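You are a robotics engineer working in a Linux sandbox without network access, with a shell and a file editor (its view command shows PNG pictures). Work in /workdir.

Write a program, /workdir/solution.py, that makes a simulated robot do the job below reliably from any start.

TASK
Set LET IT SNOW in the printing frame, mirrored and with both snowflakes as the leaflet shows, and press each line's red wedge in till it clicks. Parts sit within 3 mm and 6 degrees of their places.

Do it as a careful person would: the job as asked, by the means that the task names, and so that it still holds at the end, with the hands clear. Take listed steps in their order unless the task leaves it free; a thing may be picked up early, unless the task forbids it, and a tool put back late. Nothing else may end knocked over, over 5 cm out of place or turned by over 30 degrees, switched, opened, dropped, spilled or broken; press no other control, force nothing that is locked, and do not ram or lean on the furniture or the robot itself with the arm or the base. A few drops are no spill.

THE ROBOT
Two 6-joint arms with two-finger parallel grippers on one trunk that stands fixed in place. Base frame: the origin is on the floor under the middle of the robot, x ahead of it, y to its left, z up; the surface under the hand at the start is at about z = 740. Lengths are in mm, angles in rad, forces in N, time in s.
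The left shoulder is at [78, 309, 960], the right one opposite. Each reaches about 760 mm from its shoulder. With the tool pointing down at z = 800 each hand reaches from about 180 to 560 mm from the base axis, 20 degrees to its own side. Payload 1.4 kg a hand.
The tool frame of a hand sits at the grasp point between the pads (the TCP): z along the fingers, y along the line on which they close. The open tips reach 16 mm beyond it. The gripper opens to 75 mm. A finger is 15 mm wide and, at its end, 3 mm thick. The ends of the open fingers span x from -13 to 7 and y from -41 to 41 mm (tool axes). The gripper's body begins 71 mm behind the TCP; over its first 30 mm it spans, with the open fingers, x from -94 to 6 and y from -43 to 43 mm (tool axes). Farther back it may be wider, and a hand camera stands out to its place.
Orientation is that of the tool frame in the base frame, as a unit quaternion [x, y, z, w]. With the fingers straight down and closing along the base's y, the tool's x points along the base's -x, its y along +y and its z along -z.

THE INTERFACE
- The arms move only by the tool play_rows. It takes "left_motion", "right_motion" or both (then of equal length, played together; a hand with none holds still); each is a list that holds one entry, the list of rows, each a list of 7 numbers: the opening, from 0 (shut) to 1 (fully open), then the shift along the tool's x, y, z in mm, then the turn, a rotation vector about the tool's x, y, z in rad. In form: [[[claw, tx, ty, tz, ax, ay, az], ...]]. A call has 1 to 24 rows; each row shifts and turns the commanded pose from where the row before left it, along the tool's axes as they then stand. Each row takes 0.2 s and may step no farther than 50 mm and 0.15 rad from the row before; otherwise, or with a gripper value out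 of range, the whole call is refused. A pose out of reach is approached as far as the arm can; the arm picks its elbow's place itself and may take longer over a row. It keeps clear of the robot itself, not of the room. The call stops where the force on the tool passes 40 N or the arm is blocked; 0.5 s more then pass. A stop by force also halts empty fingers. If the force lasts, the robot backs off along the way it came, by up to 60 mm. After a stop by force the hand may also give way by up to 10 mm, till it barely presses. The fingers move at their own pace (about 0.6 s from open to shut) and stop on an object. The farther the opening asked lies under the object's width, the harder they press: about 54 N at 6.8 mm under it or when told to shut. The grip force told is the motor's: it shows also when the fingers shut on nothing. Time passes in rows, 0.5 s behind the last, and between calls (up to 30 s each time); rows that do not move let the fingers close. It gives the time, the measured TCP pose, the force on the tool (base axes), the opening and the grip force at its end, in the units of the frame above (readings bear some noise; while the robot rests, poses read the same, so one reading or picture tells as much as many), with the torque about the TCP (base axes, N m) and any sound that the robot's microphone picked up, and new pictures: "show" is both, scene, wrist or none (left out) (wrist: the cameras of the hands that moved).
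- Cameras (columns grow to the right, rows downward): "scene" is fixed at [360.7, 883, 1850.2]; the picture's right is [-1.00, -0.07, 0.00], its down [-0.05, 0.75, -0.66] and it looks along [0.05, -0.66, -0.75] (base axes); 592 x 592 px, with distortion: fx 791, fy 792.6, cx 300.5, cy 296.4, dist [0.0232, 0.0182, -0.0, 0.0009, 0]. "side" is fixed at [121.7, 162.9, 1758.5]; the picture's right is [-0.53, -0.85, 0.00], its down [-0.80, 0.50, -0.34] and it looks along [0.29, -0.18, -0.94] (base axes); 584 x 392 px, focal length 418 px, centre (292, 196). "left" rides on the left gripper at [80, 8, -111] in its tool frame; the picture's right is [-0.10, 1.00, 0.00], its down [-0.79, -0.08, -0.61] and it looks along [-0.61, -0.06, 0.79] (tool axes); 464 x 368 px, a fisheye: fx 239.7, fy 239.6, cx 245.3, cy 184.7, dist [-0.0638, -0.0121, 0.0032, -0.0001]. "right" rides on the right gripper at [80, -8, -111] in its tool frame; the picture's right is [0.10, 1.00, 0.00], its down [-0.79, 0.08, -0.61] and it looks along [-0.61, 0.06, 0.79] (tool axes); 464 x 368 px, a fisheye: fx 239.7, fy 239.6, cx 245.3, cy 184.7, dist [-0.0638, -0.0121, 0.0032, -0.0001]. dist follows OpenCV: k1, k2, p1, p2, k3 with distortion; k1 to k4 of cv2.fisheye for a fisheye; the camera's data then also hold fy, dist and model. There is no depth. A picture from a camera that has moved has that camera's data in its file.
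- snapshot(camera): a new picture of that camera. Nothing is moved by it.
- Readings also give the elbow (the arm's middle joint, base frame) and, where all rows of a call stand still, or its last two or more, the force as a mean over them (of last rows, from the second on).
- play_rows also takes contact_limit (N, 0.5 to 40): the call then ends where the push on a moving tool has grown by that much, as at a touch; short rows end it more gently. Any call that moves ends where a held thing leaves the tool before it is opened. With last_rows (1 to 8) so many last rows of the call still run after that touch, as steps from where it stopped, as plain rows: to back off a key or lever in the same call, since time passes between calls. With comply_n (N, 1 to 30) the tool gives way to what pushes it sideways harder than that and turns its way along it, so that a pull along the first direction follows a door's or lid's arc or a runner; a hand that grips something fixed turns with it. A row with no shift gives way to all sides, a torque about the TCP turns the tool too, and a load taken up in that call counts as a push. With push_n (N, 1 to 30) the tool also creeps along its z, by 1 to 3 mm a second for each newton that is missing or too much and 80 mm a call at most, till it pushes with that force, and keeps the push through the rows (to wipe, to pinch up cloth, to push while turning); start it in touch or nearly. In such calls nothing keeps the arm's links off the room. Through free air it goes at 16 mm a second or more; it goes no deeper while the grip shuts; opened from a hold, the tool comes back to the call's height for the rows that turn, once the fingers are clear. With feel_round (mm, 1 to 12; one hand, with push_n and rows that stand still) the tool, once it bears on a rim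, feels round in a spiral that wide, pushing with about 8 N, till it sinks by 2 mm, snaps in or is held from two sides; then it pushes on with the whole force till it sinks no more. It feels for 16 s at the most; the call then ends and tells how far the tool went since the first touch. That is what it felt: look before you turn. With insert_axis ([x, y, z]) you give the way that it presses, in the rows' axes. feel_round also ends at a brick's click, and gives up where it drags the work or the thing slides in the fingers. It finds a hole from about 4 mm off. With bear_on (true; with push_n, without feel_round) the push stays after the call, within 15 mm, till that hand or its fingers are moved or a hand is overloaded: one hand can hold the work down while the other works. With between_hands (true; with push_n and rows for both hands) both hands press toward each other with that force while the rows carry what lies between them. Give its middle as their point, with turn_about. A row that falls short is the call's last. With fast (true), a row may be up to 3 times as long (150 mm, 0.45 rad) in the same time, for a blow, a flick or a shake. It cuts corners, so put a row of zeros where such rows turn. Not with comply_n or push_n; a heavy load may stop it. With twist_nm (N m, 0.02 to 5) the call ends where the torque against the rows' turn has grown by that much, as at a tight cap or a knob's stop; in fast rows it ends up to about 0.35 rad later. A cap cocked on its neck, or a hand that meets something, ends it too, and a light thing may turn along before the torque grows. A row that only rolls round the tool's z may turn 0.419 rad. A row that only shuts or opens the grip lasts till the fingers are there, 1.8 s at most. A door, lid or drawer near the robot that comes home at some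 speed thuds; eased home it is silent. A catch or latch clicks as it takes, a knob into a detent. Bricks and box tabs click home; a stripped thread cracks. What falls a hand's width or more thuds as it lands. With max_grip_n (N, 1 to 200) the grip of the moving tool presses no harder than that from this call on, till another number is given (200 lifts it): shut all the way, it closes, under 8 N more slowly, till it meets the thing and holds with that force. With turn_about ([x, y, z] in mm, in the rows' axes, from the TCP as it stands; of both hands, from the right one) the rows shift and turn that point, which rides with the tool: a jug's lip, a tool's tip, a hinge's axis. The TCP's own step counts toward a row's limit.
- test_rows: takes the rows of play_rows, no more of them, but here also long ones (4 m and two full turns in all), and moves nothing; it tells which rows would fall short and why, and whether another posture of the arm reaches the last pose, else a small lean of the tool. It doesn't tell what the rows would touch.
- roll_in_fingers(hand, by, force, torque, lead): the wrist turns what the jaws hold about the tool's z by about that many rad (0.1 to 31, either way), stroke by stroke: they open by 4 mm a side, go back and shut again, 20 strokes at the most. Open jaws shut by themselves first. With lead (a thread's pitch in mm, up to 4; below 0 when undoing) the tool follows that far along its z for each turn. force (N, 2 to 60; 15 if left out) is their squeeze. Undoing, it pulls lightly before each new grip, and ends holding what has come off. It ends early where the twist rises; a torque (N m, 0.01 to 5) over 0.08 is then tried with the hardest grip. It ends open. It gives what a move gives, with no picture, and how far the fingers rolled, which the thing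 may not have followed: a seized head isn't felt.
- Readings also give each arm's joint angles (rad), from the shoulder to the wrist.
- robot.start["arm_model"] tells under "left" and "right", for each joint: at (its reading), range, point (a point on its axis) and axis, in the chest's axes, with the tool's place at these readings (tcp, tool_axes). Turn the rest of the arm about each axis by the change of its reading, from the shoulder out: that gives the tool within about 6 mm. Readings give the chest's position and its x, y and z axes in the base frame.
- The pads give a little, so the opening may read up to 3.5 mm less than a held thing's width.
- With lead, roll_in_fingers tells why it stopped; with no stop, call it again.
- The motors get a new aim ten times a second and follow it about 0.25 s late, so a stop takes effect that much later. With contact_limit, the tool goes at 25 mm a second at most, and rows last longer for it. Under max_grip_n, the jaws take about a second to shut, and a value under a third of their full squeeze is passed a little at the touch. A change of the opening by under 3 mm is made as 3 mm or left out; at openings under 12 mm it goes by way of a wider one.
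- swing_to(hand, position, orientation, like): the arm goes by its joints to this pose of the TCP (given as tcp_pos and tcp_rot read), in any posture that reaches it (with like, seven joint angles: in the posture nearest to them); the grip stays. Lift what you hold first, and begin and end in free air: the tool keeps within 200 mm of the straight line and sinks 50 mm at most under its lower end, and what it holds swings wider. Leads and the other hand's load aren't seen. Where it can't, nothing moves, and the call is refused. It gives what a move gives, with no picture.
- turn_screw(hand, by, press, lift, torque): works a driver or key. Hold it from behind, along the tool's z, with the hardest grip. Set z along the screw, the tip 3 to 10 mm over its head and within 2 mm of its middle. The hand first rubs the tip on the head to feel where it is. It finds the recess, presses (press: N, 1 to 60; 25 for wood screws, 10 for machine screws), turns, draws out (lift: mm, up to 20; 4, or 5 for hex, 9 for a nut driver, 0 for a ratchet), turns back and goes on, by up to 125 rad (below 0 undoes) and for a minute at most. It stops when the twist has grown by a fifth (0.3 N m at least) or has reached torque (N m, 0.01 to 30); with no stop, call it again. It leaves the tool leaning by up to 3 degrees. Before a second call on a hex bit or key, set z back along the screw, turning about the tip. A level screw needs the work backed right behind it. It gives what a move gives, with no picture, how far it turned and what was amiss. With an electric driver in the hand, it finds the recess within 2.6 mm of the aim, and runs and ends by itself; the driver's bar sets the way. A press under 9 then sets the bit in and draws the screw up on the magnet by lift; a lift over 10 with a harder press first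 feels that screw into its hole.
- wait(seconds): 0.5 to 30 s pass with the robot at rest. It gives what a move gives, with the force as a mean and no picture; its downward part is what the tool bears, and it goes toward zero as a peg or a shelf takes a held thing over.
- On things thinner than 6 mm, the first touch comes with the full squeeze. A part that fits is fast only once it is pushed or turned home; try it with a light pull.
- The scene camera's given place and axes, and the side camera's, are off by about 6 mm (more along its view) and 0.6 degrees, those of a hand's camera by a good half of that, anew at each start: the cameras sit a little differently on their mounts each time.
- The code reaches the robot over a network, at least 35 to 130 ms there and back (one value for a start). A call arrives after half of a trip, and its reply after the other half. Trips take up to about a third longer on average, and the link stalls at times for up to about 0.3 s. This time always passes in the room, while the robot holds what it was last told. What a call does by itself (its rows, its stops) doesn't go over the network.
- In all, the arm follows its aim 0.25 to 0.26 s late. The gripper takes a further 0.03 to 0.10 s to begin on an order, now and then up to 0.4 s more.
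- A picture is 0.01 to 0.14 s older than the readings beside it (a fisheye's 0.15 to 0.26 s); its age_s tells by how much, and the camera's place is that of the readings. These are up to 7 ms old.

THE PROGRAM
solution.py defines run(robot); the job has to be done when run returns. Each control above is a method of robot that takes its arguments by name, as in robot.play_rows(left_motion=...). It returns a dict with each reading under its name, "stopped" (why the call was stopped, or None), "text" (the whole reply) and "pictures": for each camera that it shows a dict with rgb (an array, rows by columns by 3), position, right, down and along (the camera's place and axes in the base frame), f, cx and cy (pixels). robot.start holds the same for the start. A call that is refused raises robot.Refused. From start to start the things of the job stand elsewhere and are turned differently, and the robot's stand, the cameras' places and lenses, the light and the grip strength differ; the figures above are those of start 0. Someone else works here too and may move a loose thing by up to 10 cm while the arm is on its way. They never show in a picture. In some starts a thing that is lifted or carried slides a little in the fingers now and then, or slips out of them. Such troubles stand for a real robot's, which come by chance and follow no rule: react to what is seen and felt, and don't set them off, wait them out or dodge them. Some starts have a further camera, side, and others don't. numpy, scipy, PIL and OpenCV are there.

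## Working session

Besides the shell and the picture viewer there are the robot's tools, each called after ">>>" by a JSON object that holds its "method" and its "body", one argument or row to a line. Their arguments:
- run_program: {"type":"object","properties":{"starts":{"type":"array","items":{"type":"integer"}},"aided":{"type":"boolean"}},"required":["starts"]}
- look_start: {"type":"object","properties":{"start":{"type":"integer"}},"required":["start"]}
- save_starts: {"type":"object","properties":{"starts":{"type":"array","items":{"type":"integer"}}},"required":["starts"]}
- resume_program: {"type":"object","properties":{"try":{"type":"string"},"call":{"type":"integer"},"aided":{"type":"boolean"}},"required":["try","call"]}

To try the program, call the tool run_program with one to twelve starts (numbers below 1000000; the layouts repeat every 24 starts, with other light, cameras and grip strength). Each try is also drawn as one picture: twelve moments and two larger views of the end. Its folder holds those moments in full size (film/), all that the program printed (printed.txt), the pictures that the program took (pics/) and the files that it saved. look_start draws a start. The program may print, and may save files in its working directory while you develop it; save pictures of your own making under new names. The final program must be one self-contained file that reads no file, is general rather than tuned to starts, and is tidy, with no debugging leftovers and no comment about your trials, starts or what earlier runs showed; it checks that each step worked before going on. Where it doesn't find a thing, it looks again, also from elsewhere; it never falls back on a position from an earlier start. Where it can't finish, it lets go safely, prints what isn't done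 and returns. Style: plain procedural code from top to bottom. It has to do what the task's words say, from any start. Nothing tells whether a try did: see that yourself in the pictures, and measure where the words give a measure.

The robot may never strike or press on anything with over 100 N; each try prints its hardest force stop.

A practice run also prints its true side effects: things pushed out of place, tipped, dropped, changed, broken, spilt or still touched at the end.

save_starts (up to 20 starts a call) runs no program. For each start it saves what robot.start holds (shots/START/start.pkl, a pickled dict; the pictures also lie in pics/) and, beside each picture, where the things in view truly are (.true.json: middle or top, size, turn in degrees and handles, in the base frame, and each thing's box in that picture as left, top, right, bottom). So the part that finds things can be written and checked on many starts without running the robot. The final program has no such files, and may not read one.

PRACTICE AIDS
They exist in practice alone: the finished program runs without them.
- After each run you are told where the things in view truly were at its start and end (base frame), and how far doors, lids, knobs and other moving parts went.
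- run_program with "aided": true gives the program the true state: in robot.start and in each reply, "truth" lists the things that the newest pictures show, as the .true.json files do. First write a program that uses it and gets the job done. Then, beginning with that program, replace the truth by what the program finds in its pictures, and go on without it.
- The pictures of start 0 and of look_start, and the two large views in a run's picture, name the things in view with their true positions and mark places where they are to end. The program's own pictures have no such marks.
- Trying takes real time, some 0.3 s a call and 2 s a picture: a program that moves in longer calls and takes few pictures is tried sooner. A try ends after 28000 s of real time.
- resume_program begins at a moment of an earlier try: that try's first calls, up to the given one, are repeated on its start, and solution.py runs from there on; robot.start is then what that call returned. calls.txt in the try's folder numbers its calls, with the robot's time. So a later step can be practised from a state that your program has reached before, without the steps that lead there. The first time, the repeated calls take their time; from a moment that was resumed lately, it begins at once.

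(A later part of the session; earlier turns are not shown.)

```bash
cd /workdir && ls && cat build.sh && wc -l src/* && cat src/a_geometry.py
```

```text
body.py
build.sh
fitj.py
jl.py
kin.py
lib0.py
mont.py
pics
plot.py
replay.py
runs
shots
solution.py
src
start0
summ.py
t1.py
t10.py
t11.py
t12.py
t13.py
t14.py
t15.py
t16.py
t17.py
t18.py
t2.py
t3.py
t4.py
t5.py
t6.py
t7.py
t8.py
t9.py
ts.py
ts2.py
tv.py
tw.py
v
view.py
vis0.py
vis1.py
vis2.py
cd /workdir && cat src/a_geometry.py src/b_vision.py src/c_robot.py "$@" src/dev.py > solution.py && python -c "import solution"
  144 src/a_geometry.py
   52 src/b2_search.py
  407 src/b_vision.py
  351 src/c_robot.py
   35 src/dev.py
   61 src/x_exp.py
   43 src/x_ins.py
   25 src/x_sys.py
 1118 total
"""Sets LET IT SNOW in the printing frame and locks each line with its wedge.

Lengths are in mm and angles in rad; poses are 4 x 4 matrices. The hand cameras find the frame, the trays and the
parts by matching their shapes. A Kalman filter learns from those sightings how far each arm is from its readings.
"""
import cv2
import numpy as np
from scipy.ndimage import gaussian_filter1d
from scipy.spatial.transform import Rotation

DEG = np.pi / 180

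# ---------------------------------------------------------------- the job and its things

# Each line from its first place to its last: '*' is a snowflake, '_' the space and '#' the wedge.
LINES = ('LET_IT#', '*SNOW*#')
WIDTH = {'L': 16, 'E': 17, 'T': 18, 'I': 12, 'S': 18, 'N': 19, 'O': 20, 'W': 26, 'H': 19, 'A': 20,
         '*': 22, '_': 13, '#': 14}
ONE_WAY_UP = 'LETWA'
DEPTH = 24
RELIEF = 2.3
# A wedge's foot is so much narrower on each side, and tapers over that height.
TAPER = (2.6, 6)

# The frame's and the trays' origins are in the middle of their tops. Lines run from the frame's +x to its -x.
TABLE = 740
FRAME = (95, 57.5, 17)
SLOT_Y = (24, -24)
SLOT_END = (55.15, 71.45)
SLOT_SIDE = 12.3
SLOT_DEPTH = 11
TRAY = (95, 105, 9)
TRAY_RIM = 4
TRAY_DEPTH = 5


def height(kind):
    """A part's height without its raised sign. Its origin is in the middle of that top face."""
    return 19.5 if kind in '_#' else 20.5


# ---------------------------------------------------------------- poses

def rx(a):
    c, s = np.cos(a), np.sin(a)
    return np.array([[1, 0, 0], [0, c, -s], [0, s, c]])


def ry(a):
    c, s = np.cos(a), np.sin(a)
    return np.array([[c, 0, s], [0, 1, 0], [-s, 0, c]])


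def rz(a):
    c, s = np.cos(a), np.sin(a)
    return np.array([[c, -s, 0], [s, c, 0], [0, 0, 1]])


def pose(turn, place=(0, 0, 0)):
    T = np.eye(4)
    T[:3, :3], T[:3, 3] = turn, place
    return T


def shift(x, y, z):
    return pose(np.eye(3), (x, y, z))


def inv(T):
    return pose(T[:3, :3].T, -T[:3, :3].T @ T[:3, 3])


def apply(T, points):
    return np.asarray(points) @ T[:3, :3].T + T[:3, 3]


def twist(step):
    return pose(Rotation.from_rotvec(step[3:]).as_matrix(), step[:3])


def between(A, B):
    """The shift and rotation vector, in A's axes, that lead from A to B."""
    D = inv(A) @ B
    return np.r_[D[:3, 3], Rotation.from_matrix(D[:3, :3]).as_rotvec()]


def heading(T):
    return np.arctan2(T[1, 0], T[0, 0])


def wrap(angle):
    return (angle + np.pi) % (2 * np.pi) - np.pi


# ---------------------------------------------------------------- the arms' kinematics

SIDE = {'left': 1, 'right': -1}
DOWN = np.diag([-1.0, 1, -1])
LOW_STOP = np.array([-2.6, -1.53, 0.3, -1.53, -1.53, -2.06])
HIGH_STOP = np.array([2.6, 2.06, 3.05, 1.53, 1.53, 2.06])
WRIST_TO_TCP = np.array([44, 0, 166.27])


def shoulder(hand):
    return np.array([60.0, 300 * SIDE[hand], 960])


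def forward(hand, q):
    """The tool's pose at the angles q: base, shoulder, elbow, wrist pitch, wrist side and roll."""
    R = rz(q[0])
    p = shoulder(hand) + R @ [20, 0, 0]
    for angle, link in ((q[1], [0, 0, 264]), (q[2] - np.pi / 2, [245, 0, 60]), (q[3] - np.pi / 2, [0, 0, -74])):
        R = R @ ry(angle)
        p = p + R @ link
    R = R @ rx(q[4]) @ rz(q[5]) @ DOWN
    return pose(R, p + R @ WRIST_TO_TCP)


def inverse(hand, T):
    """The angles for a tool pose; where it is too far, those of the arm stretched toward it."""
    R = T[:3, :3]
    w = T[:3, 3] - R @ WRIST_TO_TCP - shoulder(hand)
    base = np.arctan2(w[1], w[0])
    M = rz(-base) @ R @ DOWN
    pitch = np.arctan2(M[0, 2], M[2, 2])
    r, z = np.hypot(w[0], w[1]) - 20 + 74 * np.sin(pitch), w[2] + 74 * np.cos(pitch)
    a, b, d = 264, np.hypot(245, 60), np.hypot(r, z)
    upper = np.arctan2(r, z) - np.arccos(np.clip((a * a + d * d - b * b) / (2 * a * d), -1, 1))
    elbow = np.pi - np.arccos(np.clip((a * a + b * b - d * d) / (2 * a * b), -1, 1)) + np.arctan2(60, 245)
    return np.array([base, upper, elbow, pitch + np.pi - upper - elbow, -np.arcsin(M[1, 2]),
                     np.arctan2(M[1, 0], M[1, 1])])


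def jacobian(hand, q, point=(0, 0, 0)):
    """How each joint shifts a point of the tool and turns the tool, in the base's axes."""
    T = forward(hand, q)
    J = np.zeros((6, 6))
    for i, step in enumerate(np.eye(6) * 1e-5):
        U = forward(hand, q + step)
        turn = U[:3, :3] @ T[:3, :3].T
        J[:, i] = np.r_[apply(U, point) - apply(T, point), turn[2, 1], turn[0, 2], turn[1, 0]] / 1e-5
    return J
```

```bash
cd /workdir && cat src/b_vision.py src/b2_search.py
```

```text
# ---------------------------------------------------------------- cameras

def camera_pose(pic):
    return pose(np.array([pic['right'], pic['down'], pic['along']]).T, pic['position'])


def project(pic, points):
    x, y, z = points[..., 0], points[..., 1], points[..., 2]
    k = pic.get('dist', (0, 0, 0, 0, 0))
    if pic.get('model') == 'fisheye':
        r = np.hypot(x, y) + 1e-9
        t = np.minimum(np.arctan2(r, z), 1.6)
        scale = t * np.polyval([k[3], k[2], k[1], k[0], 1], t * t) / r
        a, b = x * scale, y * scale
    else:
        a, b = x / z, y / z
        r2 = a * a + b * b
        scale = np.polyval([k[4], k[1], k[0], 1], r2)
        a, b = (a * scale + 2 * k[2] * a * b + k[3] * (r2 + 2 * a * a),
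                b * scale + 2 * k[3] * a * b + k[2] * (r2 + 2 * b * b))
    return np.stack([pic['cx'] + pic['f'] * a, pic['cy'] + pic.get('fy', pic['f']) * b], -1)


def rays(pic, pixels):
    """The directions in which pixels of a hand's camera look."""
    a, b = (pixels[..., 0] - pic['cx']) / pic['f'], (pixels[..., 1] - pic['cy']) / pic['fy']
    r = np.hypot(a, b) + 1e-9
    k, t = pic['dist'], np.linspace(0, 1.6, 400)
    t = np.interp(r, t * np.polyval([k[3], k[2], k[1], k[0], 1], t * t), t)
    return np.stack([a / r * np.sin(t), b / r * np.sin(t), np.cos(t)], -1)


def sample(image, pixels, how=cv2.INTER_CUBIC):
    return cv2.remap(image, pixels[..., 0].astype(np.float32), pixels[..., 1].astype(np.float32), how)


def flow(pic, T, points):
    """How the points' pixels move as their owner, at T in the camera's axes, shifts and turns."""
    now = project(pic, apply(T, points))
    return np.stack([(project(pic, apply(T @ twist(s), points)) - now) / 1e-4 for s in np.eye(6) * 1e-4], -1)


def along_lines(lines, spacing):
    """Points along polylines, and the lines' directions there."""
    points, directions = [], []
    for line in lines:
        line = np.array(line, float)
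        for a, b in zip(line[:-1], line[1:]):
            length = np.linalg.norm(b - a)
            n = max(2, int(length / spacing))
            points.append(a + np.outer((np.arange(n) + 0.5) / n, b - a))
            directions.append(np.tile((b - a) / length, (n, 1)))
    return np.vstack(points), np.vstack(directions)


def edge_axes(pic, T, points, directions):
    """Pixels of edge points, with unit vectors along and across the edge."""
    pixels = project(pic, apply(T, points))
    along = project(pic, apply(T, points + 0.1 * directions)) - pixels
    along /= np.linalg.norm(along, axis=1, keepdims=True) + 1e-9
    return pixels, along, along[:, ::-1] * [-1, 1]


def profiles(image, pixels, along, across, offsets):
    line = pixels[:, None] + offsets[:, None] * across[:, None]
    return sum(sample(image, line + k * along[:, None]) for k in (-1.5, -0.5, 0.5, 1.5)) / 4


# ---------------------------------------------------------------- the fingers in a hand's picture

def finger_outline(opening, side):
    y = opening / 2
    return np.array([(6, y + 20.5, -44), (6, y + 7.5, -12.85), (6, y + 2.7, 13.8), (6, y, 13.8), (-7.4, y, 13.8),
                     (-49.2, y + 1.9, -36)]) * [1, side, 1]


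def fit_mount(shots, mount):
    """Where the camera truly sits on the tool, and its blur, from (picture, opening) pairs that show the fingers."""
    prior = 1 / np.array([2.5, 2.5, 4.5, 0.005, 0.005, 0.005]) ** 2
    error = np.zeros(6)
    for reach in (12, 8, 4, 3, 2, 2):
        offsets = np.arange(-4 * reach - 20, 4 * reach + 21) / 4
        slopes, misses, weights, widths = [], [], [], []
        for pic, opening in shots:
            points, directions = along_lines([finger_outline(opening, -1)[::-1], finger_outline(opening, 1)], 3)
            view = inv(mount @ twist(error))
            pixels, along, across = edge_axes(pic, view, points, directions)
            grey = profiles(pic['rgb'].astype(np.float32).mean(2), pixels, along / 2, across, offsets)
            rise = gaussian_filter1d(grey, 3, axis=1, order=1)
            rough = (rise / (grey + 20))[:, 20:-20].argmax(1) + 20
            k = np.clip((rise * (abs(offsets - offsets[rough, None]) < 1.3)).argmax(1), 16, len(offsets) - 17)
            row = np.arange(len(k))
            a, b, c = rise[row, k - 1], rise[row, k], rise[row, k + 1]
            misses.append(offsets[k] + np.clip((a - c) / (8 * (a - 2 * b + c) - 1e-9), -0.2, 0.2))
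            weights.append(np.clip(b / 4, 0, 1) ** 2)
            widths.append(((grey[row, k + 16] - grey[row, k - 16]) / (4 * np.sqrt(2 * np.pi) * b + 1e-9))[b > 2])
            moved = [project(pic, apply(twist(-s) @ view, points)) - pixels for s in np.eye(6) * 1e-4]
            slopes.append(np.stack([(m * across).sum(1) / 1e-4 for m in moved], 1))
        J, miss, weight = np.vstack(slopes), np.concatenate(misses), np.concatenate(weights)
        step = np.zeros(6)
        for scale in np.geomspace(reach / 2, reach / 7, 6):
            w = weight / (1 + ((miss - J @ step) / scale) ** 2) * 3 / np.sqrt(len(shots))
            step = np.linalg.solve(J.T @ (J * w[:, None]) + np.diag(prior), J.T @ (w * miss) - prior * error)
        error += step
    return mount @ twist(error), float(np.clip(1.25 * np.median(np.concatenate(widths)) - 0.35, 0.55, 1.4))


def clear_view(pic, tool, opening):
    """The pixels that show the room: inside the lens's circle, and not the fingers of the tool at that pose."""
    v, u = np.indices(pic['rgb'].shape[:2])
    hidden = np.zeros(v.shape, np.uint8)
    for side in (-1, 1):
        line = finger_outline(opening, side)
        root = [(6, side * opening / 2, -62), (6, side * (opening / 2 + 24), -62), line[0]]
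        for corners in (np.vstack([line, (-49, line[-1, 1], -62), root]), np.vstack([line[:4], root])):
            outline = project(pic, apply(tool, along_lines([corners], 1.5)[0]))
            cv2.fillPoly(hidden, [np.int32(outline * 8)], 1, shift=3)
    hidden = cv2.dilate(hidden, cv2.getStructuringElement(cv2.MORPH_ELLIPSE, (5, 5)))
    clear = (hidden == 0) & (np.hypot(u - pic['cx'], v - pic['cy']) < 0.95 * pic['f']) & (v < pic['cy'] + 62)
    clear[:2] = clear[:, :2] = clear[:, -2:] = False
    return clear.astype(np.uint8)


# ---------------------------------------------------------------- the frame and the trays, by their edges

def rectangle(y, half_x, half_y, z):
    return [(sx * half_x, y + sy * half_y, z) for sx, sy in ((-1, -1), (1, -1), (1, 1), (-1, 1), (-1, -1))]


def hollows(kind):
    """The recesses of the frame or a tray: middle y, half length, half width and depth."""
    if kind == 'frame':
        return [(y, end, SLOT_SIDE, SLOT_DEPTH) for y, end in zip(SLOT_Y, SLOT_END)]
    return [(0, TRAY[0] - TRAY_RIM, TRAY[1] - TRAY_RIM, TRAY_DEPTH)]


def plate_edges(kind):
    x, y, z = FRAME if kind == 'frame' else TRAY
    lines = [rectangle(0, x, y, 0), rectangle(0, x, y, -z)]
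    for middle, a, b, depth in hollows(kind):
        lines += [rectangle(middle, a, b, 0), rectangle(middle, a, b, -depth)]
    if kind == 'frame':
        lines += [rectangle(-47.3, 87.7, 1.8, 0), [(-8, 42.4, 0), (8, 42.4, 0), (0, 55.1, 0), (-8, 42.4, 0)]]
    return along_lines(lines, 3.5)


def cast_plate(kind, eye, ways):
    """How far rays from the eye go till they meet the frame or tray, and a number for the face that they meet."""
    x, y, z = FRAME if kind == 'frame' else TRAY
    a, b = ([-x, -y, -z] - eye) / ways, ([x, y, 0] - eye) / ways
    near = np.minimum(a, b)
    reach = near.max(-1)
    hit = (reach <= np.maximum(a, b).min(-1)) & (reach > 0)
    face = np.where(hit, 1 + near.argmax(-1), 0)
    px, py = eye[0] + ways[..., 0] * reach, eye[1] + ways[..., 1] * reach
    top = face == 3
    if kind == 'frame':
        face[top & (abs(py + 47.3) < 1.8) & (abs(px) < 87.7)] = 4
        face[top & (py > 42.4) & (abs(px) < 0.63 * (55.1 - py))] = 5
    for middle, a, b, depth in hollows(kind):
        inside = top & (abs(px) < a) & (abs(py - middle) < b)
        far = np.maximum(([-a, middle - b, -depth] - eye) / ways[inside], ([a, middle + b, 1] - eye) / ways[inside])
        reach[inside] = far.min(-1)
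        face[inside] = np.where(far.argmin(-1) == 2, 7, 6)
    return np.where(hit, reach, np.inf), face


def match_edges(pic, clear, kind, T, reach):
    """For each edge point in view, how well the faces around it explain the picture at each offset across it."""
    points, directions = plate_edges(kind)
    back = inv(T)
    eye = back[:3, 3]
    pixels, along, across = edge_axes(pic, T, points, directions)
    distance = np.linalg.norm(points - eye, axis=1)
    shown = cast_plate(kind, eye, (points - eye) / distance[:, None])[0] > distance - 1
    shown &= sample(clear, pixels[:, None] + np.array([-4, 0, 4])[:, None] * across[:, None], cv2.INTER_NEAREST).all(1)
    if shown.sum() < 30:
        return None
    points, pixels, along, across = points[shown], pixels[shown], along[shown], across[shown]
    fine = np.arange(-36, 37) / 6
    face = cast_plate(kind, eye, rays(pic, pixels[:, None] + fine[:, None] * across[:, None]) @ back[:3, :3].T)[1]
    band = np.c_[np.zeros(len(face), int), np.cumsum(face[:, 1:] != face[:, :-1], 1)]
    band = np.clip(band - band[:, 36:37] + 2, 0, 4)
    basis = gaussian_filter1d((band[..., None] == np.arange(5)).astype(float), 5.4, axis=1, mode='nearest')[:, 9:-9:3]
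    window = np.cos(fine[9:-9:3] / 5.5 * np.pi / 2) ** 2
    window /= window.sum()
    basis = (basis - (basis * window[:, None]).sum(1, keepdims=True)) * np.sqrt(window)[:, None]
    offsets = np.arange(-2 * reach - 9, 2 * reach + 10) / 2
    seen = profiles(pic['rgb'].astype(np.float32), pixels, along, across, offsets)
    seen = np.lib.stride_tricks.sliding_window_view(seen, len(window), axis=1)
    seen = (seen - (seen * window).sum(-1, keepdims=True)) * np.sqrt(window)
    share = seen @ basis[:, None]
    gram = np.linalg.inv(basis.transpose(0, 2, 1) @ basis + 0.002 * np.eye(5))
    score = ((share @ gram[:, None]) * share).sum((2, 3)) / ((seen * seen).sum((2, 3)) + 30)
    offsets = offsets[9:-9]
    score *= sample(clear, pixels[:, None] + offsets[:, None] * across[:, None], cv2.INTER_NEAREST)
    return np.einsum('nkj,nk->nj', flow(pic, T, points), across), offsets, np.exp(12 * (score - 1))


def pull_edges(J, offsets, likely, step, home, prior, scales):
    """Moves a pose step onto the best offsets near it. Gives the step, its information and the share that fits."""
    for scale in scales:
        now = J @ step
        near = likely * np.exp(-0.5 * ((offsets - now[:, None]) / scale) ** 2)
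        total = near.sum(1) + 1e-12
        weight = total / (total + 0.05)
        w = weight / max(scale, 0.8) ** 2
        info = J.T @ (J * w[:, None])
        step = step + np.linalg.solve(info + prior, J.T @ (w * (near @ offsets / total - now)) - prior @ (step - home))
    return step, info, weight.mean()


def fit_plate(pic, clear, kind, guess, spread):
    """The frame's or a tray's pose in the camera's axes, its information and the share of edges that fit."""
    prior = np.linalg.inv(spread)
    table = match_edges(pic, clear, kind, guess, 20)
    if table is None:
        return None
    J, offsets, likely = table
    tries = np.random.default_rng(0).standard_normal((3000, 6)) @ np.linalg.cholesky(spread).T
    tries *= np.linspace(0.3, 2, len(tries))[:, None]
    broad = np.log(0.02 + gaussian_filter1d(likely, 3, axis=1))
    column = np.clip(np.rint((tries @ J.T - offsets[0]) * 2).astype(int), 0, len(offsets) - 1)
    best = np.argsort(-broad[np.arange(len(J)), column].sum(1))[:12]
    steps = [pull_edges(*table, s, 0, prior, (2.5, 2, 1.5, 1.2, 1, 0.8, 0.6)) for s in tries[best]]
    T = guess @ twist(max(steps, key=lambda s: s[2] - 0.001 * s[0] @ prior @ s[0])[0])
    for reach, scales in ((5, (2, 1.5, 1.2, 1, 0.8, 0.8)), (2, (1, 0.8, 0.7, 0.6, 0.6, 0.6))):
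        table = match_edges(pic, clear, kind, T, reach)
        if table is None:
            return None
        step, info, share = pull_edges(*table, np.zeros(6), between(T, guess), prior, scales)
        T = T @ twist(step)
    return T, info, share


# ---------------------------------------------------------------- the parts, by drawing them

def strokes(kind):
    """The middle lines of a block's mirrored sign, seen from above."""
    a, b = WIDTH[kind] / 2 - 3.1, 8.05
    twig = [[(0, 0), (0, 9.25)], [(-2.3, 7.25), (0, 4.8), (2.3, 7.25)]]
    hook = [(5.2 * np.cos(t), 4.5 + 3.5 * np.sin(t)) for t in np.linspace(2.9, -0.55, 12)]
    return {'L': [[(a, b), (a, -b), (-a, -b)]],
            'E': [[(-a, b), (a, b), (a, -b), (-a, -b)], [(a, 0), (-3.1, 0)]],
            'T': [[(-a, b), (a, b)], [(0, b), (0, -b)]],
            'I': [[(-a, b), (a, b)], [(0, b), (0, -b)], [(-a, -b), (a, -b)]],
            'S': [hook + [(-x, -y) for x, y in hook[::-1]]],
            'N': [[(-a, b), (-a, -b), (a, b), (a, -b)]],
            'O': [[(a * np.cos(t), b * np.sin(t)) for t in np.linspace(0, 2 * np.pi, 25)]],
            'W': [[(-a, b), (-a / 2, -b), (0, 4.4), (a / 2, -b), (a, b)]],
            'H': [[(-a, b), (-a, -b)], [(a, b), (a, -b)], [(-a, 0), (a, 0)]],
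            'A': [[(-a, -b), (0, b), (a, -b)], [(-4.5, -2.85), (4.5, -2.85)]],
            '*': [np.array(line) @ rz(i * np.pi / 3)[:2, :2] for i in range(6) for line in twig]}.get(kind, [])


def draw_sign(kind):
    sign = np.zeros((641, 641), np.uint8)
    for line in strokes(kind):
        cv2.polylines(sign, [np.int32((np.array(line) + 16) * 320)], False, 1, 34 if kind == '*' else 59, shift=4)
    return sign


SIGNS = {kind: draw_sign(kind) for kind in WIDTH}
# How yellow and how red a part's faces are, in light or shade: its sides across x and y, its top, and its sign.
WOOD = np.float32([(0.26, 0.1), (0.26, 0.1), (0.19, 0.07), (-0.12, 0), (-0.15, -0.02)])
RED = np.float32([(0, 0.55), (0, 0.55), (0, 0.5), (0, 0.55), (0, 0)])


def tints(rgb):
    """How yellow, how red and how bright pixels are."""
    r, g, b = np.moveaxis(rgb, -1, 0)
    return np.stack([(g - b) / (g + b + 12), (r - g) / (r + g + 12), np.log(r + g + b + 30)], -1)


def part_corners(kind, tall=None):
    levels = (-(tall or height(kind)), 0 if kind in '_#' else RELIEF / 2)
    return np.array([(x * WIDTH[kind] / 2, y * DEPTH / 2, z) for x in (-1, 1) for y in (-1, 1) for z in levels])


def cut_patch(pic, clear, pixels, margin, fine):
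    """The part of a picture around some pixels, with fine x fine rays for each pixel of it."""
    size = clear.shape[::-1]
    u0, v0 = np.clip(np.int32(pixels.min(0) - margin), 0, size)
    u1, v1 = np.clip(np.int32(pixels.max(0) + margin + 1), 0, size)
    if min(u1 - u0, v1 - v0) < 12:
        return None
    v, u = np.mgrid[fine * v0:fine * v1, fine * u0:fine * u1]
    ways = rays(pic, (np.stack([u, v], -1) - (fine - 1) / 2) / fine).astype(np.float32)
    return {'rays': np.ascontiguousarray(ways.transpose(2, 0, 1)), 'corner': (u0, v0), 'fine': fine,
            'rgb': pic['rgb'][v0:v1, u0:u1].astype(np.float32), 'clear': clear[v0:v1, u0:u1] > 0}


def draw_part(patch, kind, T, tall, blur):
    """For each pixel, the shares of background and of the part's five faces, and the point of the part it shows."""
    back = inv(T).astype(np.float32)
    eye, ways = back[:3, 3], np.tensordot(back[:3, :3], patch['rays'], 1) + np.float32(1e-9)
    low, high = np.float32([-WIDTH[kind] / 2, -DEPTH / 2, -tall]), np.float32([WIDTH[kind] / 2, DEPTH / 2, 0])
    a, b = (low - eye)[:, None, None] / ways, (high - eye)[:, None, None] / ways
    near, far = np.minimum(a, b), np.maximum(a, b).min(0)
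    reach = near.max(0)
    face = np.where(reach == near[2], 3, np.where(reach == near[1], 2, 1))
    for side in (-1, 1) * (kind == '#'):
        normal = np.float32([side * TAPER[1], 0, -TAPER[0]])
        toward = np.tensordot(normal, ways, 1) + np.float32(1e-9)
        cut = (normal @ np.float32([side * high[0], 0, TAPER[1] - height(kind)] - eye)) / toward
        face[(toward < 0) & (cut > reach)] = 4
        reach, far = np.where(toward < 0, np.maximum(reach, cut), reach), np.where(toward > 0, np.minimum(far, cut), far)
    face *= reach < far
    if kind not in '_#':
        for level in range(4):
            x, y = ways[:2] / ways[2] * np.float32(20 * (RELIEF * level / 3 - eye[2])) + (20 * eye[:2, None, None] + 320)
            face[cv2.remap(SIGNS[kind], x, y, cv2.INTER_NEAREST) > 0] = 4 + level // 3
    size, fine = patch['clear'].shape[::-1], patch['fine']
    cover = np.dstack([cv2.resize(np.float32(face == i), size, interpolation=cv2.INTER_AREA) for i in range(6)])
    cover = cv2.GaussianBlur(cover, (0, 0), blur)
    cover = 1.75 * cover - 0.75 * cv2.GaussianBlur(cover, (0, 0), 1.1)
    points = eye + (ways * reach)[:, fine // 2::fine, fine // 2::fine].transpose(1, 2, 0)
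    return cover, np.clip(points, low, high)


def likeness_map(small, large, kind, T, tall):
    """How like the large patch is a drawing of the part on the small one, for each place that this can slide to."""
    cover = np.maximum(draw_part(small, kind, T, tall, 1.1)[0], 0)
    cover[..., 0] *= cv2.dilate(np.uint8(cover[..., 0] < 0.5), np.ones((5, 5), np.uint8))
    seen = np.float32(large['clear'])
    tint = tints(cv2.GaussianBlur(large['rgb'], (0, 0), 0.7))
    around = np.median(tint[large['clear']], 0) if seen.any() else np.zeros(3, np.float32)
    tint = (tint - around) * seen[..., None]
    expected = np.vstack([(0, 0), (RED if kind == '#' else WOOD) - around[:2]]).astype(np.float32)
    drawing, use = cover @ expected, cover.sum(2)

    def total(image, kernel):
        return cv2.matchTemplate(np.ascontiguousarray(image), np.ascontiguousarray(kernel), cv2.TM_CCORR)

    count = total(seen, use) + 1e-3
    both, theirs = total(tint[..., :2], drawing), total((tint[..., :2] ** 2).sum(2), use)
    ours = total(seen, (drawing ** 2).sum(2) / (use + 1e-6))
    for c in range(2):
        a, b = total(tint[..., c], use), total(seen, drawing[..., c])
        both, theirs, ours = both - a * b / count, theirs - a * a / count, ours - b * b / count
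    by_tint = both / np.sqrt((np.maximum(theirs, 0) + 2e-4 * count) * (np.maximum(ours, 0) + 1e-4 * count))
    mean = total(tint[..., 2], use) ** 2 / count
    faces = [cover[..., i] for i in range(4)] + [cover[..., 4] + cover[..., 5]]
    by_faces = sum(total(tint[..., 2], face) ** 2 / (total(seen, face) + 1) for face in faces)
    by_light = np.clip((by_faces - mean) / (total(tint[..., 2] ** 2, use) - mean + 0.01 * count), 0, 1)
    return (0.6 * by_tint + 0.4 * np.sqrt(by_light)) * np.minimum(2.5 * count / (use.sum() + 1), 1)


def slide_part(pic, clear, kind, T, tall, reach):
    """Slides a drawing of the part over the picture by up to reach pixels. Gives the best pose and its likeness."""
    corners = project(pic, apply(T, part_corners(kind, tall)))
    small, large = cut_patch(pic, clear, corners, 3, 1), cut_patch(pic, clear, corners, 3 + reach, 1)
    if small is None:
        return T, 0
    likeness = likeness_map(small, large, kind, T, tall)
    v, u = np.unravel_index(likeness.argmax(), likeness.shape)
    way = rays(pic, project(pic, T[:3, 3]) + np.array([u, v]) + large['corner'] - small['corner'])
    return pose(T[:3, :3], way * np.linalg.norm(T[:3, 3])), float(likeness[v, u])


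def tents(shape, count):
    """Overlapping bumps on a count x count grid over an image."""
    v, u = (np.maximum(0, 1 - abs(np.linspace(0, count - 1, n)[:, None] - np.arange(count))) for n in shape)
    return (v[:, None, :, None] * u[None, :, None, :]).reshape(*shape, -1)


def fit_part(pic, clear, kind, guess, spread, blur, start=None, tall=None):
    """A part's pose in the camera's axes, its information and the share of the contrast that it leaves unexplained."""
    T, tall, prior = guess if start is None else start, tall or height(kind), np.linalg.inv(spread)
    patch = cut_patch(pic, clear, project(pic, apply(T, part_corners(kind, tall))), 7, 3)
    if patch is None:
        return None
    shape = patch['clear'].shape
    shading = [np.dstack([np.ones(shape), tents(shape, n)]) for n in (7, 3, 3, 4, 2, 3)]
    owner = np.repeat(np.arange(6), [s.shape[2] for s in shading])
    ridge = np.diag(np.concatenate([np.r_[0.01, np.full(s.shape[2] - 1, 0.7)] for s in shading]))
    shading = np.dstack(shading)
    noise = 9 + (0.04 * cv2.GaussianBlur(patch['rgb'].max(2), (0, 0), 1.5)) ** 2
    for turn in range(12):
        cover, points = draw_part(patch, kind, T, tall, blur)
        use = (cv2.dilate(np.uint8(cover[..., 0] < 0.5), np.ones((7, 7), np.uint8)) > 0) & patch['clear']
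        if use.sum() < 100:
            return None
        ramps, seen = shading[use], patch['rgb'][use]
        basis = cover[use][:, owner] * ramps
        weight = trust = noise[use].mean() / noise[use]
        for _ in range(2):
            weighted = basis.T * weight
            blend = np.linalg.solve(weighted @ basis + ridge, weighted)
            colours = blend @ seen
            miss = seen - basis @ colours
            error = (miss * miss).sum(1) * trust
            weight = trust / (1 + error / (8 * np.median(error) + 1))
        F = flow(pic, T, points[use])
        down, right = ((slope[use][:, owner] * ramps) @ colours for slope in np.gradient(cover, axis=(0, 1)))
        J = -(right[:, :, None] * F[:, None, 0] + down[:, :, None] * F[:, None, 1]).reshape(len(seen), -1)
        J = (J - basis @ (blend @ J)).reshape(-1, 6)
        w = np.repeat(weight, 3) / (4 * np.mean(error * weight / trust))
        info = J.T @ (J * w[:, None])
        step = np.linalg.solve(info + prior, J.T @ (w * miss.ravel()) - prior @ between(guess, T))
        T = T @ twist(step)
        if turn > 0 and abs(step * [1, 1, 1, 15, 15, 15]).max() < 0.04:
            break
    contrast = (((seen - np.average(seen, 0, trust)) ** 2).sum(1) * trust).mean()
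    return T, info, float(error.mean() / contrast)




# ---------------------------------------------------------------- searching pictures, seen from above

def from_above(pic, camera, clear, middle, size, pitch):
    """The level square of size x size cells around middle as the camera sees it, and the cells that it shows."""
    cells = (np.indices((size, size))[::-1].transpose(1, 2, 0) - size // 2) * pitch
    points = apply(inv(camera), np.dstack([cells, np.zeros((size, size))]) + middle)
    ahead = points[..., 2] > 0.4 * np.linalg.norm(points, axis=2)
    pixels = np.where(ahead[..., None], project(pic, points), -9)
    shown = sample(clear, pixels, cv2.INTER_NEAREST) > 0
    return sample(pic['rgb'].astype(np.float32), pixels, cv2.INTER_LINEAR), shown


def turned(image, turn):
    middle = (len(image) - 1) / 2
    return cv2.warpAffine(image, cv2.getRotationMatrix2D((middle, middle), -turn / DEG, 1), image.shape[:2])


def peaks(scores, middle, pitch, apart, least):
    """The best places in a stack of score maps, at least apart mm from each other: (score, layer, position)."""
    best, found = scores.max(0), []
    while best.max() > least and len(found) < 14:
        v, u = np.unravel_index(best.argmax(), best.shape)
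        found.append((float(best[v, u]), int(scores[:, v, u].argmax()),
                      middle + np.array([u - len(best) // 2, v - len(best) // 2, 0]) * pitch))
        cv2.circle(best, (int(u), int(v)), int(apart / pitch), -1, -1)
    return found


def find_plates(pic, camera, clear, kind):
    """Where the grey frame or brown trays seem to lie on the yellow table: (score, pose), best first."""
    half_x, half_y, tall = FRAME if kind == 'frame' else TRAY
    middle, pitch = np.array([450.0, -50, TABLE + tall]), 4
    rgb, shown = from_above(pic, camera, clear, middle, 351, pitch)
    tint = tints(cv2.GaussianBlur(rgb, (0, 0), 0.8))
    wood = shown & (tint[..., 0] > np.percentile(tint[shown, 0], 75)) if shown.any() else shown
    if not wood.any():
        return []
    yellow, red, bright = np.moveaxis(tint - np.median(tint[wood], 0), -1, 0)
    if kind == 'frame':
        like = np.minimum(-yellow / 0.06 - 1, -red / 0.03 - 0.6)
    else:
        like = np.minimum(np.minimum(-yellow / 0.03 - 0.5, red / 0.02), -bright / 0.2 - 0.5)
    like = np.float32(np.where(shown, np.clip(like, 0, 1), 0.3))
    y, x = abs(np.mgrid[-42:43, -42:43]) * pitch
    outside = np.maximum(x - half_x, y - half_y)
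    inner, ring = np.float32(outside < 0), np.float32((outside > 2) & (outside < 22))
    shape = inner / inner.sum() - ring / ring.sum()
    turns = np.arange(45) * 4 * DEG
    scores = np.array([cv2.filter2D(like, -1, turned(shape, turn)) for turn in turns])
    return [(score, pose(rz(turns[i]), place)) for score, i, place in peaks(scores, middle, pitch, 120, 0.3)]
```

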